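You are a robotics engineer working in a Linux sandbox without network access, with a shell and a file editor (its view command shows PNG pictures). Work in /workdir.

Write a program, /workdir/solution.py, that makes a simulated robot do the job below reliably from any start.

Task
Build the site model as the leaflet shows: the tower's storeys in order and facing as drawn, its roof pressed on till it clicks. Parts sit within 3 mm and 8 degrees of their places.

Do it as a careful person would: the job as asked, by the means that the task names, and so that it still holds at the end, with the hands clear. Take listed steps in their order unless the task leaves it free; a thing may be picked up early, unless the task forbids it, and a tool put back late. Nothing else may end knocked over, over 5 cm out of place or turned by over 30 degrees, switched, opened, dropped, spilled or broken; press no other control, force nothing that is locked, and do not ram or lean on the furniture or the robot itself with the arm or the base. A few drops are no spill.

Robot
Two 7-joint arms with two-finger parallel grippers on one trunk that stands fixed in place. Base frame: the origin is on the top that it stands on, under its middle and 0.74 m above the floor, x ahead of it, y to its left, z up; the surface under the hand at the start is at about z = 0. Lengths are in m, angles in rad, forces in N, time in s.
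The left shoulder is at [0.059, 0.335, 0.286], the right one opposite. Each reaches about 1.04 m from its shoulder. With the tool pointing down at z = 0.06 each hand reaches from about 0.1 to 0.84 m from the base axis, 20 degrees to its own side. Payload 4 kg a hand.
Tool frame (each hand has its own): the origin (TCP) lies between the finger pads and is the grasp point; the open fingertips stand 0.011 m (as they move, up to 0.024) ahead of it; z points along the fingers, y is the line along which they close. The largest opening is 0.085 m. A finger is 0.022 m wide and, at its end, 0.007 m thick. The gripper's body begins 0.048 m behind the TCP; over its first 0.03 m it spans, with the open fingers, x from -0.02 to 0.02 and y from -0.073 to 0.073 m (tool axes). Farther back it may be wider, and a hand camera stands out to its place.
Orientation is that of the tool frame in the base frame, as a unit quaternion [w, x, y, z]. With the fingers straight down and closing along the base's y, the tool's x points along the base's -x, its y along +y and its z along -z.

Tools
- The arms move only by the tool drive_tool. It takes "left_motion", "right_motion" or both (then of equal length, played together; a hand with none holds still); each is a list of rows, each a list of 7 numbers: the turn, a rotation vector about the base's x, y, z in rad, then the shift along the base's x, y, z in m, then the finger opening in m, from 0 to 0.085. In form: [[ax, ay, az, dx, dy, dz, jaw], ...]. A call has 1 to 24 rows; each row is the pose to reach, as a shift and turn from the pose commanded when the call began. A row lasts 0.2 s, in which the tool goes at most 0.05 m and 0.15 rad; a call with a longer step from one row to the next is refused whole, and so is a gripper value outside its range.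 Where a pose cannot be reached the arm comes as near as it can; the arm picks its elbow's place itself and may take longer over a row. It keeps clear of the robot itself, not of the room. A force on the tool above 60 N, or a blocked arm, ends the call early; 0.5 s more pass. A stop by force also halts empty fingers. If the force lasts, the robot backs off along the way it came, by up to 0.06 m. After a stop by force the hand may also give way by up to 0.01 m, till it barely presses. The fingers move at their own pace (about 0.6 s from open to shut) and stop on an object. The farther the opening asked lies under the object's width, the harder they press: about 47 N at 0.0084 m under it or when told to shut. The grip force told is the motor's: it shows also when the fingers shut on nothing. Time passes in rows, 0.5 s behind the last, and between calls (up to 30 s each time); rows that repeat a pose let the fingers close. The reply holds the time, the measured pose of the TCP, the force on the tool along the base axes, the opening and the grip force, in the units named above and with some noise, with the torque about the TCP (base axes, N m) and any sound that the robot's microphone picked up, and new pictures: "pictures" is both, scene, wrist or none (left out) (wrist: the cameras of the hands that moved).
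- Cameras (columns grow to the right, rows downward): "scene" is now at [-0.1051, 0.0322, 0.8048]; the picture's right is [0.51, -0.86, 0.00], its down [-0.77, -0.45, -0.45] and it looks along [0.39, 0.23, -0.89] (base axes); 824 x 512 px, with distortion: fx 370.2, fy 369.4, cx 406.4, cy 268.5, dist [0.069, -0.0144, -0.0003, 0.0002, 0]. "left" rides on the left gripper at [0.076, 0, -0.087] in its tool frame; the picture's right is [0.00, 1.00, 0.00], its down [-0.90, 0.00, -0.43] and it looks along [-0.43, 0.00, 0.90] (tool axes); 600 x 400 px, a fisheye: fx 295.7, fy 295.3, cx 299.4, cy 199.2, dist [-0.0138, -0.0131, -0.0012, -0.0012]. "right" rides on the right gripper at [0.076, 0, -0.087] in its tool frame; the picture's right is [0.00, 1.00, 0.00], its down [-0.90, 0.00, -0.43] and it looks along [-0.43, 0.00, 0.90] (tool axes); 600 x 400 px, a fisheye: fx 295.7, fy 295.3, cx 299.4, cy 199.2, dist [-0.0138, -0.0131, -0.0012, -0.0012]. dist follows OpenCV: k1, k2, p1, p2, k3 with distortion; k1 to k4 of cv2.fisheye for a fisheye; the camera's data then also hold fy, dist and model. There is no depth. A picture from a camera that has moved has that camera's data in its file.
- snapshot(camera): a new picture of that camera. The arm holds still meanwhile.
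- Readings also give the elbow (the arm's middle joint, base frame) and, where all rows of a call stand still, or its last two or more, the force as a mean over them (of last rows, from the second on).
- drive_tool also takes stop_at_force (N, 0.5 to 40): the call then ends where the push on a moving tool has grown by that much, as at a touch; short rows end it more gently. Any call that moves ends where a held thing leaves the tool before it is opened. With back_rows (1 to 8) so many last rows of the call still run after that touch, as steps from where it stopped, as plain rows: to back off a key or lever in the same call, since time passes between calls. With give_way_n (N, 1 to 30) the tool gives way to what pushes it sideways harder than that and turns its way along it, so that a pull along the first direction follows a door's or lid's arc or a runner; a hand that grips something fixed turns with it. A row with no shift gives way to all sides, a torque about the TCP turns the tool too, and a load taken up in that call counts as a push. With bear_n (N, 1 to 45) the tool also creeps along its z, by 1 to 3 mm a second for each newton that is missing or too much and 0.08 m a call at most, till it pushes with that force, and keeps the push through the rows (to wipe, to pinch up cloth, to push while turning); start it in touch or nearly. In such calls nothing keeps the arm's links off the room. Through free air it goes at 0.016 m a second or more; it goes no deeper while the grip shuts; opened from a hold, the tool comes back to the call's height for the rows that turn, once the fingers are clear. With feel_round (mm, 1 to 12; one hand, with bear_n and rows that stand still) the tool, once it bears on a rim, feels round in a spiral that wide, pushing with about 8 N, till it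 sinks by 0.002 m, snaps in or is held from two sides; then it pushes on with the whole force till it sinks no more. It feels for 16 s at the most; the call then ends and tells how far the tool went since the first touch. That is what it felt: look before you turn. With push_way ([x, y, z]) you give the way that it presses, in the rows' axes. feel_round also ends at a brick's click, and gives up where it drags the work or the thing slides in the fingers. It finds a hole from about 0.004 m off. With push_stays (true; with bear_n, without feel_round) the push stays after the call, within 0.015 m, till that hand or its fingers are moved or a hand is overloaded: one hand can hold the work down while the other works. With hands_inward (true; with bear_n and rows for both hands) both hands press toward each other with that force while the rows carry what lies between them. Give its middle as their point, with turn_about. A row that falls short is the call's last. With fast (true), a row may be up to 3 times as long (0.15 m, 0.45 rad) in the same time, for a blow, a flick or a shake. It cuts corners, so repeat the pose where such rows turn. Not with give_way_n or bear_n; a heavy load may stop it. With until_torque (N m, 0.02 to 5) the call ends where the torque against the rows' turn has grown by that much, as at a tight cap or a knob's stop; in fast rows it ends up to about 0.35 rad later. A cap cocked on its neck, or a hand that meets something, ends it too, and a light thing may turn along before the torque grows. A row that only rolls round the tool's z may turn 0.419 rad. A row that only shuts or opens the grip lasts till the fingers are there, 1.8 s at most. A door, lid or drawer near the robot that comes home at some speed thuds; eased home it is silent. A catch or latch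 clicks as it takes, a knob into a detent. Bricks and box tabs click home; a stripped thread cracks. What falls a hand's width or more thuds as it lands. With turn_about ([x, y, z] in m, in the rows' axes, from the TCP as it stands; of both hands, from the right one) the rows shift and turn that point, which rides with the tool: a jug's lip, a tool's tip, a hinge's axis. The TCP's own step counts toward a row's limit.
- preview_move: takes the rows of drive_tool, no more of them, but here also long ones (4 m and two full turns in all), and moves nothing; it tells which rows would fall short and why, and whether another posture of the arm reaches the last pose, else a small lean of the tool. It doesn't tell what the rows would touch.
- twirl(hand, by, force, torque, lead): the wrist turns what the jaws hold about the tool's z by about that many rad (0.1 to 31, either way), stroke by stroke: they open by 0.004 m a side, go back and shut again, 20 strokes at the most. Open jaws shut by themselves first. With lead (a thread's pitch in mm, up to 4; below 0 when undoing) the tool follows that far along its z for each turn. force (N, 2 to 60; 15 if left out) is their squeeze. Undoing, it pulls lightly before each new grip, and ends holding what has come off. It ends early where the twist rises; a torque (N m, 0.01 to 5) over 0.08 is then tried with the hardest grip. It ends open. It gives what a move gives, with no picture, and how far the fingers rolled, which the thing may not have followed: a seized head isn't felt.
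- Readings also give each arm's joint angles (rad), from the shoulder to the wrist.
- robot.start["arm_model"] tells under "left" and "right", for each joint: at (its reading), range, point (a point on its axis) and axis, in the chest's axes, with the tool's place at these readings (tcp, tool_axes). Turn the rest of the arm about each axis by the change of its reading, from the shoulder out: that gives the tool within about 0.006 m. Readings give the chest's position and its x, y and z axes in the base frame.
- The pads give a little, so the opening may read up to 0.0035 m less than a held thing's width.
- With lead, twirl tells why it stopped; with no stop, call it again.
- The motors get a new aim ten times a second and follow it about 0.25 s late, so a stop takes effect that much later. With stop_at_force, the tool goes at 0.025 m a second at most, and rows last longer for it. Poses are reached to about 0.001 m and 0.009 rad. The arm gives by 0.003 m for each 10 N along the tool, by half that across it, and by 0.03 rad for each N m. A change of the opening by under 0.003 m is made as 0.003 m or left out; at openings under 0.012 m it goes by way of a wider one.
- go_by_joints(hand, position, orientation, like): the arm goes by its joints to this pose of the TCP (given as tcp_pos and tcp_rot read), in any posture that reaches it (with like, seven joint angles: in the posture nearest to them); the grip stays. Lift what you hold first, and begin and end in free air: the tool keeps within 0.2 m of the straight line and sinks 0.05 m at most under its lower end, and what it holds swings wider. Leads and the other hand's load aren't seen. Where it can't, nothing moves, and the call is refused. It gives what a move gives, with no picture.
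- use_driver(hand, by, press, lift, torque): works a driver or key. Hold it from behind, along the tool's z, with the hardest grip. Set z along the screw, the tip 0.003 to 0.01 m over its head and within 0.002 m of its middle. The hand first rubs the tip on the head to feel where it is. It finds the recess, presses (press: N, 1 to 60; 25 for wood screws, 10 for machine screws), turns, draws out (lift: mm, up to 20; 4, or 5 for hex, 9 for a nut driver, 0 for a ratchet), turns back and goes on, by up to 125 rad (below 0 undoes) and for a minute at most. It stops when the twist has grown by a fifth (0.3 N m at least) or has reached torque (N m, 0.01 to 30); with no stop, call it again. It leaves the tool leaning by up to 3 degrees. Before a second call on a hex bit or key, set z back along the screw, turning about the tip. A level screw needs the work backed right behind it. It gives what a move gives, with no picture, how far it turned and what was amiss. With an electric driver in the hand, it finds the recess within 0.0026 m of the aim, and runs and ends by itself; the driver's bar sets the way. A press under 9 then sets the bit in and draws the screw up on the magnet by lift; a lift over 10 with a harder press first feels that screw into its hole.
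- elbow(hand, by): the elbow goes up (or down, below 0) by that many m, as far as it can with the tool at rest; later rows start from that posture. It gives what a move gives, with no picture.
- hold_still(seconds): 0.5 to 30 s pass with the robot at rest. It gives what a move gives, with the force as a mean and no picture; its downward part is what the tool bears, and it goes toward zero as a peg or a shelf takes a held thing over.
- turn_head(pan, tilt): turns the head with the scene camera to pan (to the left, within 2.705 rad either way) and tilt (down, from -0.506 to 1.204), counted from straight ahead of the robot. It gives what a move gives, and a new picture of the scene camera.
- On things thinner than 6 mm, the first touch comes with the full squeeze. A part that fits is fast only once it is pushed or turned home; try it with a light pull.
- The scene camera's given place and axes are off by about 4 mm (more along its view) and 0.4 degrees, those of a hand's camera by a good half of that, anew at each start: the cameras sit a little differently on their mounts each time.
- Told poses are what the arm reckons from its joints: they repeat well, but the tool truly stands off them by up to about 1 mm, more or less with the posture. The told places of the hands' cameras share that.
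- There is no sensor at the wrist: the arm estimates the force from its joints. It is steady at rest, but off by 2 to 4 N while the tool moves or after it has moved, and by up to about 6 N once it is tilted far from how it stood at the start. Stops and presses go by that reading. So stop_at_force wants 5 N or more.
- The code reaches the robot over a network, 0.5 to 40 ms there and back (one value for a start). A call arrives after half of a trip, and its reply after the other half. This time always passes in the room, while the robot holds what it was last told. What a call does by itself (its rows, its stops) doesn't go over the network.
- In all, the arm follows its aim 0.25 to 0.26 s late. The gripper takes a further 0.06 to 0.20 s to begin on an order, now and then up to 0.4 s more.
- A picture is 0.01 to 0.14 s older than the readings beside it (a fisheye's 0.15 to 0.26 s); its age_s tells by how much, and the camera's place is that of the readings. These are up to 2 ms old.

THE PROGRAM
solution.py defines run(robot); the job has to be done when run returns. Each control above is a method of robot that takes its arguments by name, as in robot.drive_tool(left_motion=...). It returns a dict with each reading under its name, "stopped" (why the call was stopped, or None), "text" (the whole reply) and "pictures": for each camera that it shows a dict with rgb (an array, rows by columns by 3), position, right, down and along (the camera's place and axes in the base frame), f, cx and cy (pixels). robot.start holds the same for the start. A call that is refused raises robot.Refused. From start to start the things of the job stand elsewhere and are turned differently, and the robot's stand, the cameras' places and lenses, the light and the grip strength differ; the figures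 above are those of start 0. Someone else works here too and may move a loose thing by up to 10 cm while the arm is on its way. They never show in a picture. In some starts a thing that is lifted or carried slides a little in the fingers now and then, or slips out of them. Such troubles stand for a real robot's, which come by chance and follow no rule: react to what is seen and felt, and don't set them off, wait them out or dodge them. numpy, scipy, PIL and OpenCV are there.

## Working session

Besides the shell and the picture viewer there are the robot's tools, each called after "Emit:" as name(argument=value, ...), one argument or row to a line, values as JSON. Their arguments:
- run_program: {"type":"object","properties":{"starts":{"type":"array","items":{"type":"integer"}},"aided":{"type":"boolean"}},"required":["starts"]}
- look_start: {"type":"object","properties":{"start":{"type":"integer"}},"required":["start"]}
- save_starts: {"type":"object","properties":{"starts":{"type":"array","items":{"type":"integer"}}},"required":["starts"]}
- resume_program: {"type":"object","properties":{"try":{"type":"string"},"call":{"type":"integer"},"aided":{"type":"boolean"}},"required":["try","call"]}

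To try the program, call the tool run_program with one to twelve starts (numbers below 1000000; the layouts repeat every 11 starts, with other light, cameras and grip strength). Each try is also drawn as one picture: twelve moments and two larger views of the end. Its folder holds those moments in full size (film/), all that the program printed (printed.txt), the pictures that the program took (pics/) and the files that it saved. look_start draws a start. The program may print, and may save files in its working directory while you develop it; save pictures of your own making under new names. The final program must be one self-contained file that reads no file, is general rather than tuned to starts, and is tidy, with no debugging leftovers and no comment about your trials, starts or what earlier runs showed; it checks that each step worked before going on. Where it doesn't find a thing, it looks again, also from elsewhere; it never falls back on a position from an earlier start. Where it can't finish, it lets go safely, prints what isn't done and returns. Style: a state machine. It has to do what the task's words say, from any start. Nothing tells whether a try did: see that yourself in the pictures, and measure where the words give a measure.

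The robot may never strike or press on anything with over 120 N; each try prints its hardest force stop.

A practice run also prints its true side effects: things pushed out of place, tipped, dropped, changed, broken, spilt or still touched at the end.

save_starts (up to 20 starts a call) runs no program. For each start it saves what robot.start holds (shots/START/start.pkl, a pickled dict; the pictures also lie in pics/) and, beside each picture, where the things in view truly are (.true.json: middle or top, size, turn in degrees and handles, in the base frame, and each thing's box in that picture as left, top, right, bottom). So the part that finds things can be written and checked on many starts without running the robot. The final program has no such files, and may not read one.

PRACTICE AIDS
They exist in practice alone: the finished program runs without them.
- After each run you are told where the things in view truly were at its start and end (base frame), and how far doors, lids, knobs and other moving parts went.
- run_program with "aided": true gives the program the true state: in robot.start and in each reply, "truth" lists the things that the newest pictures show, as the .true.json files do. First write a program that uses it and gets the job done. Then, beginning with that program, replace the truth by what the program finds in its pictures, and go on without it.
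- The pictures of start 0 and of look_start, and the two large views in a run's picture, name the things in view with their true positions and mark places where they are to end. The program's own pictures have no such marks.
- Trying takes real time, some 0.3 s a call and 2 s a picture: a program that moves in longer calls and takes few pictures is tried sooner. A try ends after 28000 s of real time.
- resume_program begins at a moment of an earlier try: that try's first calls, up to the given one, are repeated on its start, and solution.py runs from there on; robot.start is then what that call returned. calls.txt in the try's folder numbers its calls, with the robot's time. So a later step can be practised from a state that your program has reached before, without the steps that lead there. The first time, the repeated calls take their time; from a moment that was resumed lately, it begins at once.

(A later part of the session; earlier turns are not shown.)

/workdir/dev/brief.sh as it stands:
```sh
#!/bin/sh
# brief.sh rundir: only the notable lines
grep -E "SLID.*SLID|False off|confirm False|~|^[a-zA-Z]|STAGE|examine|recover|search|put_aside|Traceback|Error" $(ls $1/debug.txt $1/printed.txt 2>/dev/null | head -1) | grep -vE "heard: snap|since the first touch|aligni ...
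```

```bash
cd /workdir; wc -l src/*; cat src/m_build.py
```

```text
   108 src/a_geometry.py
   173 src/b_kit.py
   120 src/c_view.py
   156 src/d_fit.py
   117 src/e_hand.py
   120 src/f_parts.py
   167 src/g_arm.py
    75 src/h_plan.py
   210 src/i_find.py
   143 src/j_drive.py
   205 src/k_site.py
   274 src/l_crew.py
   413 src/m_build.py
   138 src/z_debug.py
  2419 total


# ------------------------------------------------------------------ the job

def way_out(tool):
    """The way up along which open fingers pass the sides of what they straddle."""
    return unit(Z - tool[:3, 1] * tool[2, 1])


class Builder:
    """The state machine. Each state is a method that returns the next one; None ends the job.

    find_bench > survey > choose > reach > grip > carry_over > align > insert > release > verify > choose
    and at last press > inspect > retreat > report.
    search looks for a lost part, examine at one that lies oddly, and nudge frees one that lies wedged.
    set_down ends a carry to a free spot, from where the part can be taken better.
    recover and put_aside follow any trouble; give_up ends the job after too many attempts at one step.
    """

    MOST_ATTEMPTS = 30  # at one step
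    LAG = 1.2 * MM  # of a part's foot behind the tool, while it is dragged over a rim
    PROBES = np.array([(0.5, 0), (2, 0), (-1, 0), (1.2, 0.7), (1.2, -0.7), (3.3, 0), (-2.3, 0)]) * MM

    def __init__(self, robot):
        self.robot, self.crew = robot, Crew(robot)
        self.site = self.crew.site
        self.move = self.aim = self.seat = self.origin = None
        self.attempts = self.blocks = self.most_built = self.presses = 0
        self.clicked = False

    @property
    def arm(self):
        return self.crew.arm

    def run(self):
        """Go from state to state. Whatever fails in one, a state follows that gets the hand clear."""
        state, endings = self.find_bench, {self.give_up: self.retreat, self.retreat: self.report, self.report: None}
        while state:
            try:
                state = state()
            except Exception as trouble:
                print(f'{state.__name__}: {trouble}')
                if self.aim is not None and not isinstance(trouble, Slipped):
                    self.arm.shunned.append(self.aim)
                self.attempts, self.aim = self.attempts + 1, None
                state = endings.get(state, self.recover)
            limit = self.MOST_ATTEMPTS + 4 * (state == self.recover)
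            if state in (self.choose, self.recover) and self.attempts > limit:
                state = self.give_up

    def outlooks(self):
        """Views in which to seek the plate: those of the start, then from the parked hands, then of the turned head."""
        crew, pictures = self.crew, self.robot.start['pictures']
        yield [View(pictures['scene'])] + [arm.view(pictures[arm.name]) for arm in crew.arms]
        for arm in crew.arms:
            arm.rise(0.3 - arm.tool[2, 3])
        hindered = [arm for arm in crew.arms if not crew.travel(arm, crew.parking(arm))]
        for arm in hindered:
            crew.travel(arm, crew.parking(arm))
        yield [arm.look() for arm in crew.arms]
        for pan in (0.7, -0.7, 0.0):
            yield [View(self.robot.turn_head(pan=pan, tilt=1.1)['pictures']['scene'])]

    def travel(self, goal, jaw=None):
        if not self.crew.travel(self.arm, goal, jaw):
            raise Trouble(f'the {self.arm.name} arm has no clear way')

    def target(self, held, plate=None):
        """The tool pose that takes the part, which lies at held in the tool frame, to its goal."""
        move = self.move
        goal = (plate or self.site.bench.plate).pose @ move.goal if move.place else move.goal
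        return goal @ inverse(held)

    def height(self):
        """How far the held part is above its seat."""
        return self.arm.tool[2, 3] - self.seat[2, 3]

    def held_pose(self, view):
        """Where the part lies in the tool frame now."""
        if not self.arm.holds(self.move.width):
            raise Slipped('the part is no longer between the fingers')
        return inverse(self.arm.tool) @ self.site.sight_held(self.move.thing, view).pose

    def veered(self, held):
        """Whether the hand has to come at the seat in another way than planned, for which there must be room."""
        move, change = self.move, difference(self.seat, self.aim)
        if np.linalg.norm(change[:3]) < 6 * MM and np.linalg.norm(change[3:]) < 5 * DEG:
            return False
        cost = holding_costs(self.crew.room(self.arm), (self.seat @ held)[None], inverse(held)[None],
                             np.array([move.width]), RELEASE_GAP, max(HOVER, move.entry + 0.02))
        self.attempts += 1
        if not np.isfinite(cost).all() or self.attempts > self.MOST_ATTEMPTS:
            raise Trouble('the part cannot be put down as it is held now')
        return True

    def sits(self, thing, views):
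        """Whether a built-in thing is seen at its place, in these views or else from two other sides."""
        for bearing in (1.0, -1.0, None):
            if any(self.site.in_place(thing, view) for view in views):
                return True
            if bearing:
                views = self.crew.look_aslant(self.site.middle_of(thing), 0.24, bearing) or views
        self.site.unbuild(thing, views[0])
        print(f'the {thing.kind.colour} part is not at its place')
        return False

    # -- states

    def find_bench(self):
        """Find the plate, and with it the bench."""
        for views in self.outlooks():
            plate = best_of(list(filter(None, [find_plate([view], self.site.plate_shape) for view in views])))
            if plate:
                self.site.bench = Bench(Estimate(levelled(plate.pose, PLATE_TOP), plate.cov))
                return self.survey
        self.attempts += 10
        raise Trouble('the plate is not in sight')

    def survey(self):
        """Look over the bench with the nearer arm: board, leaflets and parts."""
        crew, site, bench = self.crew, self.site, self.site.bench
        views = crew.use(min(crew.arms, key=lambda arm: np.linalg.norm(bench.board[:3, 3] - arm.chain.foot)))
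        bench.board = Bench(bench.plate).board
        side = np.sign((carry(self.arm.tool, 0.2 * X) - bench.board[:3, 3])[1]) or 1
        for x, y in ((-0.2, 0.22), (0.03, 0.28), (0.06, 0), (0.03, -0.28), (-0.2, -0.22)):
            views += crew.look_at(carry(bench.board, (x, side * y, 0)), 0.33)
        bench.measure(views, site.bodies())
        site.hunt(views)
        return self.choose

    def choose(self):
        """Plan the move for the leaflet's next step."""
        crew, site, self.aim = self.crew, self.site, None
        steps, built = site.open_places(), sum(bool(thing.place) for thing in site.things)
        if built > self.most_built:
            self.most_built, self.attempts = built, 0
            for arm in crew.arms:
                arm.shunned = []
        self.attempts += 1
        if not steps:
            return self.inspect if self.clicked or self.presses >= 3 else self.press
        things = site.due()
        if not things:
            return self.search
        move = crew.plan(things, steps[0], FINGER_GAP)
        if not (move and move.thing.estimate.upright) and not all(thing.examined for thing in things):
            return self.examine
        self.move = move or crew.plan(things, steps[0], RELEASE_GAP) or crew.clearing(things, steps[0])
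        return self.reach if self.move else self.nudge

    def examine(self):
        """The parts that are needed next seem toppled or out of grasp: look at each from two sides."""
        crew, site = self.crew, self.site
        for thing in site.due():
            middle, thing.examined = site.middle_of(thing), True
            views = crew.look_aslant(middle, 0.2, -0.8) + crew.look_aslant(middle, 0.2, 0.8)
            views = [view for view in views if site.visible(view, thing) > 0.5]
            if views and not site.sight(thing, views):
                site.hunt(views)
        return self.choose

    def nudge(self):
        """No move serves the part that is needed next: if it lies wedged, push it gently out into the open."""
        name, nudges = self.site.open_places()[0][0].kind, []
        for thing in self.site.due():
            thing.examined = False
            nudges += self.crew.nudges(thing)
        if not nudges:
            raise Trouble(f'there is no way to take the {name}')
        _, arm, start, end = min(nudges, key=lambda each: each[0])
        self.crew.use(arm)
        self.aim = start
        self.travel(shifted(start, Z * HOVER), SHUT)
        if arm.feel(start, 8) and arm.feel(start, 8) or arm.feel(end, 6) and arm.feel(end, 6):
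            raise Trouble(f'the {name} cannot be pushed that way')
        return self.recover

    def search(self):
        """Look for the part that is needed next, all over the bench."""
        site = self.site
        name = site.open_places()[0][0].kind
        for x, y in ((0, 0), (0, 0.27), (-0.22, 0.25), (-0.22, -0.25), (0, -0.27), (0.1, -0.4), (0.1, 0.4), (-0.15, 0)):
            for view in self.crew.look_at(carry(site.bench.board, (x, y, 0)), 0.3):
                site.sight_plate(view)
                site.review(view)
            if site.loose(name):
                return self.choose
        self.attempts += 6
        self.crew.use(self.crew.other(self.arm))
        raise Trouble(f'the {name} is not to be found')

    def reach(self):
        """Hover over the part and look at it closely; plan anew if it is not as it was thought to be."""
        move, site = self.move, self.site
        self.crew.use(move.arm)
        self.aim = move.pick
        self.travel(shifted(self.aim, way_out(self.aim) * HOVER), opened(move.width, move.gap))
        view = self.arm.look()
        site.sight_plate(view)
        there = site.sight(move.thing, [view])
        site.review(view, move.thing)
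        if not there:
            print(f'the {move.kind.colour} part is not where it was')
            self.arm.shunned.append(self.aim)
            return self.choose
        change = difference(move.pick, self.aim)
        hand = hand_blocks(move.width)[:3] + hand_blocks(self.arm.jaw)
        room_left = self.crew.room(self.arm, move.thing).check(move.pick[None], hand)[2][0]
        if np.linalg.norm(change[:3]) > 8 * MM or np.linalg.norm(change[3:]) > 12 * DEG or room_left < 0.5 * MM:
            return self.choose
        return self.grip

    def grip(self):
        """Go down around the part, close the fingers and lift it."""
        move, thing, arm = self.move, self.move.thing, self.arm
        arm.go(shifted(move.pick, way_out(move.pick) * (HOVER - 0.008)))
        if arm.feel(move.pick, 10) and arm.feel(move.pick, 10) and arm.off(move.pick) > 3 * MM:
            raise Trouble('the fingers met something on their way down')
        if not self.site.confirm(thing, arm.look()):
            raise Trouble('the part is not between the fingers')
        seen = Estimate(thing.estimate.pose @ move.twin, thing.estimate.cov).moved(inverse(arm.tool))
        arm.set_jaw(max(move.width - SQUEEZE, move.width / 2))
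        if not arm.holds(move.width):
            raise Trouble('the fingers did not close on the part')
        lift, seat = 0.035, self.site.seat_under(thing, thing.estimate.pose)
        if seat:
            lift = max(lift, PLATE_TOP + seat.pose[2, 3] + seat.entry + 0.018 - thing.estimate.pose[2, 3])
        squared = nudged(inverse(move.grip), difference(seen.pose, inverse(move.grip)) * (1, 0, 1, 0, 1, 0))
        thing.estimate = Estimate(squared, seen.cov + spread((0.4, 1, 0.4), (0.6, 0.4, 0.6)))
        thing.holder, thing.gripped, thing.views, arm.held, arm.snapped = arm, squared, [], thing, False
        self.origin, self.blocks = self.site.pose_of(thing), 0
        arm.go(shifted(arm.tool, Z * lift), 0.012)
        return self.carry_over

    def carry_over(self):
        """Take the part to just above its goal."""
        move = self.move
        self.aim = self.target(move.thing.estimate.pose)
        self.travel(shifted(self.aim, Z * (0.018 + move.entry)))
        return self.align if move.place else self.set_down

    def set_down(self):
        """Stand the part on its free spot."""
        arm = self.arm
        held = self.held_pose(arm.look())
        self.seat = self.target(held)
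        if self.veered(held):
            return self.carry_over
        arm.go(shifted(self.seat, Z * 0.008))
        while arm.feel(shifted(self.seat, -Z * 0.004), 6, 0.002) and self.height() > 3 * MM and self.blocks < 3:
            self.blocks += 1
        self.move.thing.regrips += 1
        return self.release

    def align(self):
        """Bring the part over its seat, by pictures that show both.

        They tell poorly how far off a tree's foot is, so it is tried at each of PROBES: toward the camera, and aside.
        """
        arm, move = self.arm, self.move
        for height in (5 * MM, 3 * MM, 3 * MM):
            view = arm.look()
            held, plate = self.held_pose(view), self.site.sight_plate(view)
            if plate is None:
                raise Trouble('the plate is not in sight')
            self.seat = self.target(held, plate)
            if self.veered(held):
                return self.carry_over
            if not move.kind.steady:
                nearer = unit((view.eye - arm.tool[:3, 3]) * (1, 1, 0))
                self.seat = shifted(self.seat, self.PROBES[self.blocks] @ [nearer, np.cross(Z, nearer)])
            goal = shifted(self.seat, Z * (move.entry + height))
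            change = difference(goal, arm.tool)
            arm.go(goal, 0.01)
            if np.linalg.norm(change[:2]) < 1.2 * MM and np.linalg.norm(change[3:]) < DEG and abs(change[2]) < 4 * MM:
                break
        return self.insert

    def insert(self):
        """Lower the part into its seat. If it catches on the rim, aim anew.

        From the second time, feel round first; but not with a tree, which would swing in the fingers.
        """
        arm, place = self.arm, self.move.place
        for force in (6, 8):
            if self.height() > place.inside:
                arm.feel(shifted(self.seat, Z * max(place.entry - 12 * MM, -3 * MM)), force, 0.002)
        if self.height() > place.inside and self.blocks and self.move.kind.steady:
            arm.play([arm.tool], bear_n=8, feel_round=min(1 + self.blocks, 4), push_way=[0, 0, -1])
            astray = (arm.tool - self.seat)[:3, 3] * (1, 1, 0)
            if self.height() < place.inside:
                self.seat = shifted(self.seat, unit(astray) * max(np.linalg.norm(astray) - self.LAG, 0))
                arm.feel(shifted(self.seat, Z * self.height()), 8)
        if self.height() > place.inside:
            self.blocks += 1
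            arm.rise(place.entry + 4 * MM - self.height())
            if self.blocks == len(self.PROBES):
                raise Trouble('the part does not go into its seat')
            return self.align
        for force in (8, 12, 16):
            if self.height() > place.proud + 1.5 * MM:
                arm.feel(shifted(self.seat, -Z * 4 * MM), force)
        return self.release

    def release(self):
        """Let go of the part, and rise clear of it."""
        move, arm = self.move, self.arm
        arm.set_jaw(opened(move.width, RELEASE_GAP))
        move.thing.estimate = move.thing.estimate.loosened(spread(1, 2)).moved(arm.tool)
        move.thing.holder, move.thing.place, arm.held, self.aim = None, move.place, None, None
        if move.place and move.place.proud:
            self.clicked, self.presses = arm.snapped, 0
        arm.go(shifted(arm.tool, Z * max(0.045, move.entry + 0.012)), 0.012)
        return self.verify

    def verify(self):
        """See whether the part stayed as it was put."""
        thing, views = self.move.thing, [self.arm.look()]
        if thing.place:
            self.sits(thing, views)
        else:
            self.site.sight(thing, views)
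        return self.choose

    def press(self):
        """Set the fingertips on the roof and press till it clicks."""
        site = self.site
        roof = next(thing for thing in site.things if thing.place.proud)
        arm, tool = self.crew.pressing(roof)
        self.crew.use(arm)
        self.aim = site.pose_of(roof) @ tool
        self.travel(shifted(self.aim, Z * 0.03), STRADDLE)
        site.sight_plate(arm.look())
        self.seat, arm.snapped = site.pose_of(roof) @ tool, False
        arm.go(shifted(self.seat, Z * 0.024))
        for force in (8, 10):
            if self.height() > roof.place.inside:
                arm.feel(shifted(self.seat, -Z * 2 * MM), force, 0.003)
        for force in (18, 27, 36, 45):
            if not arm.snapped and self.height() < roof.place.inside:
                arm.play([arm.tool] * 10, bear_n=force, push_way=[0, 0, -1])
        self.clicked, self.presses, self.aim = arm.snapped, self.presses + 1, None
        arm.rise(HOVER + 0.015)
        self.sits(roof, [arm.look()])
        return self.choose

    def inspect(self):
        """A last look at all that could have been knocked from its place."""
        views = self.crew.look_at(self.site.bench.plate.pose[:3, 3], 0.32) or [self.arm.look()]
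        exposed = [thing for thing in self.site.things if 'storey' not in thing.place.kind]
        return self.retreat if all(self.sits(thing, views) for thing in exposed) else self.choose

    def recover(self):
        """After any trouble: get the hand clear, and see how things lie now."""
        arm, site = self.arm, self.site
        if site.bench is None or arm is None or not arm.calibrated and not site.things:
            return self.find_bench
        if arm.held and arm.holds(self.move.width):
            return self.put_aside
        spot = arm.tool[:3, 3] * (1, 1, 0)
        if arm.held:
            site.things.remove(arm.held)
            arm.held = None
        if self.move and arm.jaw < opened(self.move.width, RELEASE_GAP):
            arm.set_jaw(opened(self.move.width, RELEASE_GAP))
        arm.rise(HOVER)
        for view in self.crew.look_at(spot, 0.26) or [arm.look()]:
            site.sight_plate(view)
            site.review(view)
        return self.choose

    def put_aside(self):
        """Set the held part down on a free spot, or else back where it was, to take it anew."""
        arm, move = self.arm, self.move
        if move.place and self.seat is not None and np.linalg.norm((arm.tool - self.seat)[:2, 3]) < 0.01:
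            arm.rise(move.entry + 0.018 - self.height())
        stages, grip = self.crew.stages(move.thing, (28, 90)), inverse(move.thing.estimate.pose)
        costs = holding_costs(self.crew.room(arm), stages, grip[None], np.array([move.width]), RELEASE_GAP)[:, 0]
        best = np.argsort(costs + 8 * np.sqrt(np.abs(1 - stages[:, 2, 2])))[:3]
        for goal in (*stages[best[np.isfinite(costs[best])]], self.origin):
            if self.crew.route(arm, shifted(goal @ grip, Z * 0.018), arm.jaw):
                move.place, move.goal, self.blocks = None, goal, 0
                return self.carry_over
        return self.give_up

    def give_up(self):
        """Lower what is held till it rests, and let go."""
        arm = self.arm
        if arm and arm.held:
            arm.feel(shifted(arm.tool, -Z * arm.tool[2, 3]), 6)
            arm.set_jaw(opened(self.move.width, RELEASE_GAP))
            self.site.things.remove(arm.held)
            arm.held = None
            arm.rise(HOVER)
        return self.retreat

    def retreat(self):
        """Take the hand clear of the work."""
        if self.arm:
            self.crew.park(self.arm)
        return self.report

    def report(self):
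        """Tell how the job stands."""
        missing = [place.kind for step in self.site.open_places() for place in step]
        if missing:
            print('Not done: ' + ', '.join(missing))
        else:
            print('The model is built.' if self.clicked else 'Not done: the roof is on, but it did not click.')


def run(robot):
    Builder(robot).run()
```

```bash
cd /workdir; sh dev/brief.sh runs/045_start403 170 | tail -60
```

```text
FORCED SLIP of green at [230. 399.  79.]
carry_over: forced
[187.7] recover (cpu 1.0) lacking []
[262.4] examine (cpu 5.7) green [178. 410.  18.] up -0.64 m0.78
[272.2] choose (cpu 4.2) >>> green right cost 12.3 w6 tilt -104 STAGE [0.36 0.06 0.02] at [178. 410.  18.] up -0.64
      ~ right hand out of reach, approached as far as the arm can: row 4 (row 4: the arm would meet the robot's body; short by 0.008 m and 0.035 rad)
[283.2] choose (cpu 5.0) >>> green right cost 12.1 w6 tilt -97 STAGE [0.36 0.06 0.02] at [175. 412.  16.] up -0.40
the green part is not where it was
[294.4] search (cpu 2.4) lacking []
[306.1] examine (cpu 4.9) 
[322.6] search (cpu 2.3) lacking []
[337.7] examine (cpu 2.6) green [177. 411.  18.] up -0.66 m0.47
[357.2] choose (cpu 5.8) >>> green right cost 12.3 w6 tilt 97 STAGE [0.36 0.06 0.02] at [177. 411.  18.] up -0.66
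grip: the fingers did not close on the part
[375.0] recover (cpu 0.5) lacking []
[380.6] choose (cpu 5.8) >>> green right cost 12.7 w6 tilt -104 STAGE [0.36 0.06 0.02] at [176. 411.  19.] up -0.68
    #57 confirm False [ 0.18  0.24  0.07  0.02 -0.02  0.  ] m0.28 c0.80
grip: the part is not between the fingers
[400.3] recover (cpu 1.1) lacking []
[410.7] choose (cpu 5.8) >>> green left cost 13.9 w6 tilt 97 STAGE [0.36 0.06 0.02] at [178. 411.  18.] up -0.68
grip: the fingers did not close on the part
[436.6] recover (cpu 0.3) lacking []
[440.9] choose (cpu 4.5) >>> green left cost 12.8 w6 tilt -97 STAGE [0.35 0.09 0.02] at [177. 414.  20.] up -0.67
the green part is not where it was
[452.1] search (cpu 5.3) lacking []
[466.9] examine (cpu 1.8) green [178. 414.  18.] up -0.64 m0.77
[482.5] choose (cpu 6.0) >>> green left cost 13.4 w6 tilt -112 STAGE [0.35 0.09 0.02] at [178. 414.  18.] up -0.64
the green part is not where it was
[493.0] search (cpu 3.2) lacking []
[508.2] examine (cpu 6.0) 
[522.7] search (cpu 5.7) lacking []
[543.1] examine (cpu 7.5) 
[561.0] search (cpu 9.0) lacking []
the green part is not where it was
[622.4] search (cpu 4.7) lacking []
[639.9] examine (cpu 8.2) 
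[657.8] search (cpu 5.9) lacking []
[678.7] examine (cpu 8.4) 
[697.0] search (cpu 5.0) lacking []
[718.0] examine (cpu 8.5) 
[735.7] search (cpu 5.2) lacking []
[757.0] examine (cpu 8.1) 
Not done: tree, orange storey, white storey, teal storey, white storey, blue storey, roof
```

```bash
cd /workdir; sh dev/brief.sh runs/045_start406 170 | tail -50; echo ------; sh dev/brief.sh runs/045_start400 170 | tail -50
```

```text
[ 99.8] choose (cpu 0.7) >>> pink right cost 13.9 w18 tilt -15 STAGE [ 0.29 -0.11  0.01] at [ 405. -544.   16.] up 0.98
    #26 confirm False [-0.05 -0.24 -0.02  0.02  0.11 -0.17] m0.02 c-0.99
grip: the part is not between the fingers
[167.7] recover (cpu 1.6) lacking []
release: the left arm did not get through (it fell short)
[226.8] recover (cpu 0.3) lacking []
FORCED SLIP of green at [ 182. -290.   79.]
carry_over: forced
[299.1] recover (cpu 0.7) lacking []
[341.3] examine (cpu 1.9) green [  25. -253.   17.] up -0.65 m0.82
[357.8] choose (cpu 4.3) >>> green right cost 12.9 w6 tilt -97 STAGE [ 0.31 -0.11  0.02] at [  25. -253.   17.] up -0.65
grip: the fingers did not close on the part
[381.5] recover (cpu 5.9) lacking []
[407.1] choose (cpu 6.5) >>> white left cost 35.3 w58 tilt 7 STAGE [ 0.29 -0.11  0.01] at [  88. -189.   12.] up 1.00
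reach: the right arm has no clear way to park
[416.6] recover (cpu 7.0) lacking []
[437.5] choose (cpu 6.7) >>> white left cost 35.3 w58 tilt 7 STAGE [ 0.29 -0.11  0.01] at [  88. -189.   12.] up 1.00
nudge: there is no way to take the tree
[486.5] recover (cpu 1.4) lacking []
[499.2] examine (cpu 11.0) green [  14. -282.   12.] up -0.02 m0.84
nudge: there is no way to take the tree
[527.0] recover (cpu 0.3) lacking []
[543.8] examine (cpu 0.7) green [  13. -282.   12.] up -0.03 m0.84
nudge: there is no way to take the tree
[557.1] recover (cpu 0.2) lacking []
[572.2] examine (cpu 0.6) green [  13. -283.   12.] up -0.03 m0.86
nudge: there is no way to take the tree
[589.5] recover (cpu 0.3) lacking []
[604.5] examine (cpu 0.8) green [  13. -283.   12.] up -0.03 m0.85
nudge: there is no way to take the tree
[619.5] recover (cpu 0.2) lacking []
[633.7] examine (cpu 0.6) green [  13. -283.   12.] up -0.02 m0.83
nudge: there is no way to take the tree
[647.9] recover (cpu 0.3) lacking []
[662.9] examine (cpu 0.6) green [  13. -283.   12.] up -0.03 m0.85
nudge: there is no way to take the tree
[677.9] recover (cpu 0.3) lacking []
[692.7] examine (cpu 0.7) green [  14. -283.   11.] up -0.02 m0.83
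nudge: there is no way to take the tree
[707.6] recover (cpu 0.3) lacking []
[723.0] examine (cpu 0.7) green [  13. -282.   12.] up -0.03 m0.86
retreat: the right arm has no clear way to park
Not done: tree, orange storey, white storey, teal storey, white storey, blue storey, roof
------
FORCED SLIP of green at [229. -99.  80.]
carry_over: forced
[231.2] recover (cpu 0.6) lacking ['tree']
search: the tree is not to be found
[304.7] recover (cpu 0.3) lacking ['tree']
search: the tree is not to be found
[344.7] recover (cpu 0.2) lacking ['tree']
search: the tree is not to be found
[399.4] recover (cpu 0.2) lacking ['tree']
search: the tree is not to be found
[451.3] recover (cpu 0.2) lacking ['tree']
Not done: tree, orange storey, white storey, teal storey, white storey, blue storey, roof
```

```bash
cd /workdir; ls runs/045_start403 runs/045_start403/film; cat /tmp/d.py; ls runs/045_start403/pics | wc -l; ls runs/045_start403/pics | sed -n '60,140p' | grep png | tr '\n' ' '
```

```text
runs/045_start403:
calls.txt
debug.txt
film
film.png
log.pkl
pics
printed.txt
solution.py

runs/045_start403/film:
00_0s.png
01_26s.png
02_74s.png
03_109s.png
04_138s.png
05_185s.png
06_234s.png
07_299s.png
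08_376s.png
09_530s.png
10_656s.png
11_785s.png
import cv2,numpy as np,sys,glob
d=sys.argv[1]; ims=[]
for n in sys.argv[2:]:
    f=glob.glob(f'{d}/pics/{n}_*.png')[0]; im=cv2.imread(f)[20:330,130:470]
    im=np.clip(255*(im/np.percentile(im,99)).clip(0,1)**0.75,0,255).astype('u1')
    cv2.putText(im,n,(3,15),0,.55,(0,255,255),2); ims.append(im)
while len(ims)%4: ims.append(ims[0]*0)
cv2.imwrite('v/a.png',np.vstack([np.hstack(ims[k:k+4]) for k in range(0,len(ims),4)]))
220
109_right.png 112_right.png 125_right.png 130_right.png 133_right.png 139_right.png 141_right.png 148_right.png 150_right.png 154_right.png 158_right.png 160_right.png 167_right.png 169_right.png 171_right.png 174_right.png 176_right.png 179_right.png 181_right.png 183_right.png 188_right.png 190_right.png 192_right.png 195_right.png 198_right.png 202_right.png 206_right.png 208_right.png 211_right.png 218_right.png 221_right.png 225_right.png 230_right.png 236_left.png 239_left.png 244_left.png 248_left.png 251_left.png 253_left.png 255_left.png 258_left.png 
```

```bash
cd /workdir; cat src/k_site.py src/l_crew.py
```

```text
# ------------------------------------------------------------------ what is known

class Thing:
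    """One part; place is set once it is built in.

    While an arm holds it, its estimate is told in the tool frame, as is gripped, the pose in which it was taken.
    """

    def __init__(self, kind, estimate):
        self.kind, self.estimate = kind, estimate
        self.holder = self.gripped = self.place = None
        self.regrips, self.examined, self.views = 0, False, []


class Site:
    """The bench and the parts on it, as far as the pictures have shown them."""

    def __init__(self, chains):
        self.kinds, self.steps, self.plate_shape = make_kinds(), leaflet_steps(), plate_shape()
        self.posts = [(chain.pedestal()[:1].shape(), np.eye(4)) for chain in chains]
        self.bench, self.things = None, []

    def pose_of(self, thing):
        if thing.place:
            return self.bench.plate.pose @ thing.place.pose
        return thing.holder.tool @ thing.estimate.pose if thing.holder else thing.estimate.pose

    def middle_of(self, thing):
        return carry(self.pose_of(thing), thing.kind.shape.middle)

    def bodies(self, without=None):
        """All that may hide something else from a camera."""
        plate = [] if without is self.bench else [(self.plate_shape, self.bench.plate.pose)]
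        return plate + [(thing.kind.shape, self.pose_of(thing)) for thing in self.things if thing is not without]

    def open_places(self):
        """The places that are still empty, step by step."""
        filled = [thing.place for thing in self.things]
        return list(filter(None, ([place for place in step if place not in filled] for step in self.steps)))

    def loose(self, name=None):
        return [thing for thing in self.things
                if not thing.place and not thing.holder and (name is None or thing.kind is self.kinds[name])]

    def due(self):
        """The loose things that serve the next step; but if one lies on the plate, in the others' way, only that."""
        things = self.loose(self.open_places()[0][0].kind)
        return [thing for thing in things if self.bench.off_plate(self.middle_of(thing)) < 0][:1] or things

    def seat_under(self, thing, pose):
        """The empty place in which, or right over which, the thing is at this pose; or None."""
        for place in (place for step in self.open_places() for place in step if self.kinds[place.kind] is thing.kind):
            off = (pose - self.bench.plate.pose @ place.pose)[:3, 3]
            if np.linalg.norm(off[:2]) < 7 * MM and off[2] < place.entry:
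                return place
        return None

    def lacking(self, name):
        """Of how many parts of a kind the whereabouts are not known."""
        wanted = sum(place.kind == name for step in self.steps for place in step)
        return wanted - sum(thing.kind is self.kinds[name] for thing in self.things)

    def sight_plate(self, view, doubt=spread((2, 2, 0.8), (0.2, 0.2, 1))):
        """The plate as this view shows it, or None. It is loose, so it is sought anew if it has moved."""
        others, known = self.bodies(self.bench), self.bench.plate
        estimate = fit([view], self.plate_shape, Estimate(known.pose, doubt), others)
        if estimate.match < 0.55:
            found = find_plate([view], self.plate_shape, others)
            if found:
                again = fit([view], self.plate_shape, Estimate(levelled(found.pose, known.pose[2, 3]), doubt), others)
                estimate = max(estimate, again, key=lambda each: each.support)
        if estimate.match < 0.45 or estimate.support < 25:
            return None
        self.bench.plate = Estimate(levelled(estimate.pose, known.pose[2, 3]), known.cov)
        return estimate

    def nearest(self, views, point, count=3):
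        """The few views that show a point best."""
        around = point + box((-0.015, 0.015), (-0.015, 0.015), (0,))
        worth = [(view.read(view.free(), view.project(around)) * ~view.blocked(around, self.posts)).mean() ** 2
                 / np.linalg.norm(view.eye - point) for view in views]
        return [views[k] for k in np.argsort(worth)[::-1][:count] if worth[k] >= 0.4 * max(worth)]

    def hunt(self, views):
        """Look in the views for all parts whose whereabouts are not known; the white ones last."""
        for name in sorted(self.kinds, key=lambda name: self.kinds[name].colour == 'white'):
            if self.lacking(name):
                fits = sorted(self._candidates(name, views), key=lambda estimate: -estimate.match - estimate.colour)
                self.things += [Thing(self.kinds[name], estimate) for estimate in fits[:self.lacking(name)]]
                for view in views:
                    view.maps.clear()

    def _candidates(self, name, views):
        """Fits of a kind at the patches of its colour; a white part gives itself away by terrace or windows."""
        kind, bench = self.kinds[name], self.bench
        x, y, z = bench.board[:3, 3]
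        white, fits = kind.colour == 'white', []
        taken = [self.middle_of(thing) for thing in self.things if white or thing.kind is kind]
        for colour, size, aside in [('lime', 0.02, 0.019), ('dark', 0.03, 0)] if white else [(kind.colour, 0.03, 0)]:
            tried = 0
            for spot in spots(views, colour, (x - 0.48, x + 0.3), (y - 0.56, y + 0.56), z + 0.015, size):
                if tried >= 8 or sum(estimate.match > 0.66 for estimate in fits) >= self.lacking(name):
                    break
                if (not bench.open_ground(spot) or (colour == 'lime' and bench.off_plate(spot) < 5 * MM)
                        or any(np.linalg.norm((spot - middle)[:2]) < (0.032 if white else 0.022) for middle in taken)):
                    continue
                tried += 1
                estimate = find_part(self.nearest(views, spot), kind, spot, bench, self.bodies(), aside=aside)
                if estimate:
                    middle = carry(estimate.pose, kind.shape.middle)
                    if all(np.linalg.norm(middle - other) > 0.02 for other in taken):
                        fits.append(estimate)
                        taken.append(middle)
        return fits

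    def sight(self, thing, views, guesses=()):
        """Bring a loose thing's pose up to date from views, or forget the thing. Tells whether it was there.

        One picture tells a tilt poorly: if the thing seems toppled or tipped anew, the last views have a say, too.
        """
        kind, known = thing.kind, thing.estimate
        clues = kind, self.middle_of(thing), self.bench, self.bodies(thing), [known.loosened(spread(1, 2)), *guesses]
        estimate = find_part(views, *clues)
        if estimate is None:
            self.things.remove(thing)
            return False
        if thing.views and not (estimate.upright and estimate.pose[:3, 2] @ known.pose[:3, 2] > np.cos(12 * DEG)):
            joint = find_part(views + thing.views, *clues)
            if joint and joint.match > estimate.match - 0.12:
                estimate = joint
        thing.views = (views + thing.views)[:2]
        seat = self.seat_under(thing, estimate.pose)
        if seat and not kind.steady and estimate.upright:
            estimate = self.socketed(thing, views, self.bench.plate.pose @ seat.pose)
        twins = estimate.pose @ kind.twins
        estimate.pose = twins[np.argmin(np.linalg.norm((twins - known.pose)[:, :3, :3], axis=(1, 2)))]
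        thing.estimate = estimate
        return True

    def confirm(self, thing, view):
        """Sharpen a loose thing's pose on a view from close by. Tells whether it lies as it was thought to."""
        estimate = fit([view], thing.kind.shape, thing.estimate.loosened(spread(0.7, 1)), self.bodies(thing))
        if estimate.match > 0.36:
            thing.estimate = estimate
        return thing.estimate is estimate

    def visible(self, view, thing):
        """What share of a thing a view takes in, if the thing is where it is thought to be."""
        points = carry(self.pose_of(thing), thing.kind.shape.skin_at[::8])
        hidden = view.blocked(points, self.bodies(thing) + self.posts)
        return (view.read(view.free(), view.project(points)) * ~hidden).mean()

    def review(self, view, without=None):
        """Check the loose things that a view shows well, and look for those that are gone."""
        for thing in self.loose():
            near = np.linalg.norm(view.eye - self.middle_of(thing)) < 0.3
            if thing is not without and near and self.visible(view, thing) > 0.8:
                still = fit([view], thing.kind.shape, Estimate(thing.estimate.pose, spread(2, 2)), self.bodies(thing))
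                if still.match < 0.45:
                    self.sight(thing, [view])
        self.hunt([view])

    def sight_held(self, thing, view):
        """The held thing as a view shows it. It counts as having slid in the fingers only if that fits much better."""
        tool, shape, others = thing.holder.tool, thing.kind.shape, self.bodies(thing)
        estimate = fit([view], shape, thing.estimate.moved(tool).loosened(spread((0, 0, 0.8), 0)), others)
        if estimate.match < 0.8:
            pad = Z * (fingertip(thing.holder.opening) - 10 * MM)
            cov = Estimate(np.eye(4), spread((2.5, 1, 2.5), (1, 4, 1))).moved(tool).cov
            for angles in ((0,), (-10, 10, -22, 22)):
                swings = [tool @ frame(pad, turn(Y * angle * DEG)) @ frame(-pad) @ thing.gripped for angle in angles]
                slid = max((fit([view], shape, Estimate(shifted(pose, -Z * drop * MM), cov), others)
                            for pose in swings for drop in (0, 4, 9)), key=lambda each: each.match * each.support)
                if slid.match > estimate.match + 0.12 and slid.support > estimate.support:
                    estimate = slid
                    thing.estimate = slid.loosened(spread(0.3, 0.3)).moved(inverse(tool))
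        return estimate

    def socketed(self, thing, views, seat):
        """A tree as it stands in a socket, where all that it can do is lean."""
        leans = frame(axes=turn(np.array([0 * X, X, -X, Y, -Y]) * 10 * DEG))
        return max((fit(views, thing.kind.shape, Estimate(pose, spread((0.4, 0.4, 0.7), (4, 4, 1))), self.bodies(thing))
                    for pose in seat @ leans), key=lambda each: each.support)

    def in_place(self, thing, view):
        """Whether a view shows a built-in thing sitting at its place."""
        seat = (self.sight_plate(view) or self.bench.plate).pose @ thing.place.pose
        if thing.kind.steady:
            estimate = fit([view], thing.kind.shape, Estimate(seat, spread(1.2, 1.5)), self.bodies(thing))
        else:
            estimate = self.socketed(thing, [view], seat)
        off = difference(estimate.pose, seat)
        off[2] -= np.clip(off[2], 0, thing.place.proud)
        return (estimate.match > 0.5 and estimate.support > 8
                and np.linalg.norm(off[:3]) < 2.5 * MM and np.linalg.norm(off[3:]) < 4.5 * DEG)

    def unbuild(self, thing, view):
        """A thing is not at its place after all: it is caught on the way there, or lies somewhere else."""
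        pose, entry = self.pose_of(thing), thing.place.entry
        thing.estimate, thing.place = Estimate(pose, spread(2, 4)), None
        self.sight(thing, [view], [Estimate(shifted(pose, Z * height), spread(2, 3))
                                   for height in np.arange(4 * MM, entry + 4 * MM, 4 * MM)])
        self.hunt([view])


# ------------------------------------------------------------------ both arms

class Move:
    """One carry of a thing: by which arm and grip, from which twin of its pose, with what gap beside it, and where to.

    The goal is told in the plate's frame if there is a place, else in the base frame.
    """

    def __init__(self, thing, arm, index, twin, gap, place, goal, cost):
        self.thing, self.kind, self.arm, self.gap, self.cost = thing, thing.kind, arm, gap, cost
        self.grip, self.width = thing.kind.grips[0][index], thing.kind.grips[1][index]
        self.twin, self.place, self.goal = twin, place, goal

    @property
    def pick(self):
        return self.thing.estimate.pose @ self.twin @ self.grip

    @property
    def entry(self):
        return self.place.entry if self.place else 0.0


def cheapest(moves):
    return min(moves, key=lambda move: move.cost)


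class Crew:
    """The two arms, of which one works while the other is parked: their ways, their views and their grips."""

    HEADROOM = 0.068  # the height over which a hand travels
    SWITCH = 1.2  # what it costs to change arms
    WOUND = 1.2  # the angle of the third joint from which an arm is too far from the planned postures

    def __init__(self, robot):
        self.arms = [Arm(robot, name) for name in ('left', 'right')]
        self.site = Site([arm.chain for arm in self.arms])
        self.arm = None

    def other(self, arm):
        return self.arms[arm is self.arms[0]]

    def room(self, arm, *without, closer=0.0):
        """The room for an arm, if it may come that much closer than usual to the large things.

        While it is not the working arm, the one that is counts as parked.
        """
        site, other = self.site, self.other(arm)
        tool, angles = other.tool, other.angles[None]
        if other is self.arm:
            tool = self.parking(other)
            angles = other.chain.solve(tool[None])[0]
        small = site.bench.small_blocks() if site.bench else Blocks.of((-2000, 2000), (-2000, 2000), (-100, 0))
        for thing in site.things:
            if thing not in without and not thing.holder:
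                small += thing.kind.blocks.at(site.pose_of(thing))
        large = (head_blocks() + other.chain.pedestal() + other.chain.links(angles).at(np.eye(4), 0.015)
                 + Blocks.of((-100, 100), (-80, 80), (-310, 25), 50, tool))
        if site.bench:
            large += site.bench.large_blocks()
        return Room(arm.chain, small, large.at(np.eye(4), -closer), arm.shunned)

    def route(self, arm, goal, jaw):
        """A clear way for the hand, with what it holds, while its fingers go to a new opening; or None."""
        hand = hand_blocks(min(arm.opening, WIDEST))
        if arm.held:
            hand += arm.held.kind.blocks.at(arm.held.estimate.pose)
        elif abs(jaw - arm.opening) > 5 * MM:
            hand += hand_blocks(jaw)[:12]
        return self.room(arm).route(arm.angles, arm.tool, goal, hand, self.HEADROOM if self.site.bench else 0.2)

    def travel(self, arm, goal, jaw=None):
        """Take the hand to a pose in free air. Tells whether there was a way; if held up on it, go back."""
        arm.raise_elbow()
        if abs(arm.angles[2]) > self.WOUND:
            arm.unwind()
        legs = self.route(arm, goal, jaw or arm.jaw)
        if legs:
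            arm.jaw = jaw or arm.jaw
            try:
                arm.follow(legs, 0.03 if arm.held else 0.045)
            except HeldUp:
                arm.shunned.append(goal)
                arm.retrace(legs)
                raise
        return bool(legs)

    def parking(self, arm):
        """A pose high up and to the arm's own side, as far as the walls allow."""
        foot = arm.chain.foot
        middle = self.site.bench.board[1, 3] if self.site.bench else -foot[1]
        aside = np.clip(1.7 * foot[1], middle - 0.62, middle + 0.62) - foot[1]
        bearing = np.arcsin(aside / 0.3)
        return frame(foot + (0.3 * np.cos(bearing), aside, 0.45), turn(Z * bearing) @ turn(X * np.pi))

    def park(self, arm):
        goal = self.parking(arm)
        if np.linalg.norm(difference(goal, arm.tool)[:3]) > 0.02 and not self.travel(arm, goal):
            raise Trouble(f'the {arm.name} arm has no clear way to park')

    def use(self, arm):
        """Make this arm the working one, with its camera calibrated. Gives the views that this took."""
        if arm is not self.arm:
            self.park(self.other(arm))
            self.arm = arm
        return [] if arm.calibrated else self.calibrate_camera()

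    def lookouts(self, arm, point, distance, bearing, slant):
        """The few best tool poses from which an arm's camera sees a point, at about that slant from above.

        bearing, counted from the arm's own direction, is the side of the hand on which the camera should be.
        """
        room = self.room(arm)
        axes, yaw, _, roll = pointing_down(np.arange(-180, 180, 15), np.arange(-45, 31, 15), (-20, 0, 20))
        sight = axes @ unit(np.array([-0.3, 0, 0.95]))
        tools = frame(point - distance * sight - axes @ CAMERA, axes)
        angles, slack, room_left = room.check(tools, hand_blocks(WIDEST), 0.014)
        hidden = Blocks.rod(point - 0.045 * sight, point - distance * sight, 0).gaps(room.small) < 5 * MM
        cost = (3 * (np.arccos(-sight[:, 2]) - slant) ** 2 + ramp(slack, 0.3, 0) + np.abs(roll) + 1.5 * hidden
                + 0.25 * np.abs(angles - arm.chain.solve(arm.tool[None])[0]).max(1) + room.wariness(tools))
        if bearing is not None:
            cost += 2 * (1 - np.cos(yaw - bearing - np.arctan2(*(point - arm.chain.foot)[1::-1])))
        cost[(room_left < 0.014) | (tools[:, 2, 3] < self.HEADROOM + 0.025)] = np.inf
        return [tools[k] for k in np.argsort(cost)[:4] if np.isfinite(cost[k])]

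    def look_at(self, point, distance, bearing=None, slant=0.0):
        """The working arm's view of a point, in a list; it is empty if the hand cannot get there."""
        for tool in self.lookouts(self.arm, point, distance, bearing, slant):
            if self.travel(self.arm, tool, WIDEST):
                return [self.arm.look()]
        return []

    def look_aslant(self, point, distance, bearing):
        """A view of a point from one side, in a list: by the other arm, if the working one cannot get there."""
        wish = point, distance, bearing, 0.45
        views = self.look_at(*wish)
        if not views and self.lookouts(self.other(self.arm), *wish):
            self.use(self.other(self.arm))
            views = self.look_at(*wish)
        return views

    def calibrate_camera(self):
        """Look at the plate from three sides to learn how the working arm's camera sits on its mount."""
        arm, site = self.arm, self.site
        views, fits = [], []
        side = np.sign(np.cross(site.bench.plate.pose[:3, 3] - arm.chain.foot, arm.tool[:3, 0])[2]) or 1
        for bearing, distance in ((1.7, 0.3), (0, 0.27), (-1.7, 0.3), (-0.8, 0.34), (0.8, 0.34)):
            for view in self.look_at(site.bench.plate.pose[:3, 3], distance, side * bearing) if len(views) < 3 else []:
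                if site.sight_plate(view, spread(5, 2)):
                    views.append(view)
                    fits.append(site.sight_plate(view, spread(5, 2)))
        if len(views) < 2 or not all(fits):
            raise Trouble('the plate is not in sight')
        arm.mount, pose = calibrate(views, fits)
        arm.calibrated = True
        site.bench.plate = Estimate(levelled(pose, pose[2, 3]), spread(0.5, 0.1))
        for view in views:
            view.remount(arm.mount)
        return views

    def picks(self, arm, thing, gap):
        """For each grip what it costs this arm to take the thing by it, and from which twin of its pose."""
        here = arm.chain.solve(arm.tool[None])[0]
        cost, twins = grip_costs(self.room(arm, thing), thing.kind, thing.estimate.pose, gap, here=here)
        return cost + thing.kind.grips[2] + self.SWITCH * (arm is not self.arm), twins

    def plan(self, things, places, gap):
        """The best move toward filling the hardest of the places, by way of a regrip if need be; or None."""
        kind, plate = things[0].kind, self.site.bench.plate.pose
        puts, moves = {place: {} for place in places}, {place: [] for place in places}
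        for arm in (self.arm, self.other(self.arm)):
            room, picks = self.room(arm, *things), [self.picks(arm, thing, gap) for thing in things]
            for place in places:
                cost, goals = grip_costs(room, kind, plate @ place.pose, RELEASE_GAP, max(HOVER, place.entry + 0.02))
                put = cost + view_costs(kind)
                puts[place][arm] = put + kind.grips[2]
                for thing, (pick, twins) in zip(things, picks):
                    total = pick + put
                    k = np.argmin(total)
                    moves[place].append(Move(thing, arm, k, twins[k], gap, place, place.pose @ goals[k], total[k]))
            best = max((cheapest(moves[place]) for place in places), key=lambda move: move.cost)
            if best.cost < 3.5:
                break
        if best.cost > 6 and np.isfinite(list(puts[best.place].values())).any():
            best = cheapest([best] + [move for thing in things for move in self.regrips(thing, gap, puts[best.place])])
        return best if np.isfinite(best.cost) else None

    def clearing(self, things, places):
        """A move that takes a loose part away from beside the things or their places; or None."""
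        site, plate = self.site, self.site.bench.plate.pose
        needed = [site.middle_of(thing) for thing in things] + [(plate @ place.pose)[:3, 3] for place in places]
        away = {other: np.linalg.norm(site.middle_of(other) - needed, axis=1).min()
                for other in site.loose() if other not in things}
        for other in sorted(away, key=away.get):
            if away[other] < 0.12:
                move = cheapest(self.regrips(other, RELEASE_GAP, {}))
                if np.isfinite(move.cost):
                    return move
        return None

    def nudges(self, thing):
        """Ways to push a thing that no grip fits out into the open: each a cost, an arm, and two tool poses."""
        kind, pose = thing.kind, thing.estimate.pose
        if any(np.isfinite(self.picks(arm, thing, RELEASE_GAP)[0]).any() for arm in self.arms):
            return
        bulk = (pose @ kind.blocks.poses[0])[:3, 3]
        axes = pointing_down(np.arange(0, 360, 20), (-45, -30, 0, 30), (-25, 0, 25))[0]
        tools, widths = frame(axes @ Z * (MM - fingertip(SHUT)), axes), np.full(len(axes), SHUT)
        for arm, way in product(self.arms, turn(np.arange(0, 360, 15)[:, None] * DEG * Z) @ X):
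            room, end = self.room(arm, thing, closer=5 * MM), bulk + STROKE * way + 0.02 * Z
            path = shifted(pose, np.linspace(0, STROKE, 6)[:, None] * way + 4 * MM * Z)
            gaps = clearance(kind.blocks, path, room.small + room.large)
            if gaps.min() < min(gaps[0], 2 * MM) - 2.5 * MM:
                continue
            free = Blocks.rod(end, end, 0).gaps(room.small[2:] + room.large, 0.06)[0]
            behind = ((bulk - carry(pose, kind.shape.corners)) @ way).max() + 0.02
            for aside in np.arange(-9, 10, 3) * MM:
                stops = frame(bulk + aside * np.cross(Z, way) + np.linspace(-behind, STROKE / 2, 6)[:, None] * way)
                costs = holding_costs(self.room(arm, closer=5 * MM), stops[:1], tools, widths, 0)[0]
                live = np.isfinite(costs)
                costs[live] += holding_costs(room, stops[1:], tools[live], widths[live], 0).max(0)
                k = np.argmin(costs)
                if np.isfinite(costs[k]):
                    yield costs[k] + 400 * abs(aside) - 200 * free, arm, stops[0] @ tools[k], stops[-1] @ tools[k]

    def pressing(self, roof):
        """An arm, and a tool pose in the roof's frame that sets its fingertips on both sides of the mast."""
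        axes, _, pitch, _ = pointing_down(np.arange(0, 360, 90), np.arange(-32, 33, 8))
        edges = 11 * MM * np.sign(pitch)[:, None] * X + fingertip(STRADDLE) * Z
        tools = frame(ROOF_TOP * MM * Z - np.einsum('nij,nj->ni', axes, edges), axes)
        pose = self.site.pose_of(roof)
        for arm in (self.arm, self.other(self.arm)):
            costs = holding_costs(self.room(arm, roof), pose[None], tools, np.full(len(tools), STRADDLE), 0)[0]
            costs += 0.15 * np.abs(arm.chain.solve(pose @ tools)[0] - arm.angles).max(1)
            if np.isfinite(costs.min()):
                return arm, tools[np.argmin(costs)]
        raise Trouble('there is no way to press the roof')

    def regrips(self, thing, gap, puts):
        """For each arm the best move that sets a thing down on a free spot, from where it can be taken better."""
        kind, tips = thing.kind, (90, 110) if thing.estimate.pose[2, 2] < -0.85 else (28, 90)
        stages = self.stages(thing, () if thing.estimate.upright else tips)
        upward = stages[:, 2, 2]
        onward = np.select([upward > 0.85, stages[:, 2, :3] @ thing.estimate.pose[2, :3] < 0.95], [30.0, 40.0], 60.0)
        for arm, put in puts.items():
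            costs = stage_costs(self.room(arm, thing), kind, stages, put, FINGER_GAP)
            onward = np.minimum(onward, costs.min(1) + self.SWITCH * (arm is not self.arm))
        onward += 4 * (upward < 0.99)
        for arm in self.arms:
            pick, twins = self.picks(arm, thing, gap)
            total = stage_costs(self.room(arm, thing), kind, stages, pick, RELEASE_GAP) + onward[:, None]
            stage, k = np.unravel_index(np.argmin(total), total.shape)
            yield Move(thing, arm, k, twins[k], gap, None, stages[stage], total[stage, k] + 1.5 + thing.regrips)

    def stages(self, thing, tips):
        """Poses of a thing on a free spot that suits both arms: upright, tipped by these degrees, or as it lies.

        Let go on an edge, it settles on the nearest face.
        """
        bench, kind = self.site.bench, thing.kind
        points = carry(bench.board, box(np.arange(-185, 126, 10), np.arange(-400, 401, 10), (0,)) * MM)
        beyond = bench.off_board(points).max(1)
        points[beyond > 0, 2] = bench.table
        points = points[np.abs(beyond) > 0.75 * kind.shape.radius + 5 * MM]
        room, probes = self.room(self.arm, thing), Blocks.rod(points + 0.02 * Z, points + 0.02 * Z, 0)
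        free = np.minimum(probes.gaps(room.small[2:], 0.11), probes.gaps(room.large, 0.2) - 0.06)
        reach = np.linalg.norm(points[:, None, :2] - [arm.chain.foot[:2] for arm in self.arms], axis=2)
        spot = points[np.argmax(free - 0.3 * np.abs(reach.min(1) - 0.36) - 0.5 * np.maximum(reach.max(1) - 0.68, 0))]
        bearings = turn(np.arange(0, 360, 15)[:, None] * DEG * Z)
        rests = [turn(tip * DEG * axis) for tip in tips if kind.steady or tip > 45 for axis in (X, -X, Y, -Y)]
        if not (thing.holder or thing.estimate.upright):
            rests.append(thing.estimate.pose[:3, :3])
        return np.concatenate([kind.lying(bearings @ rest, *spot) for rest in (np.eye(3), *rests)])
```

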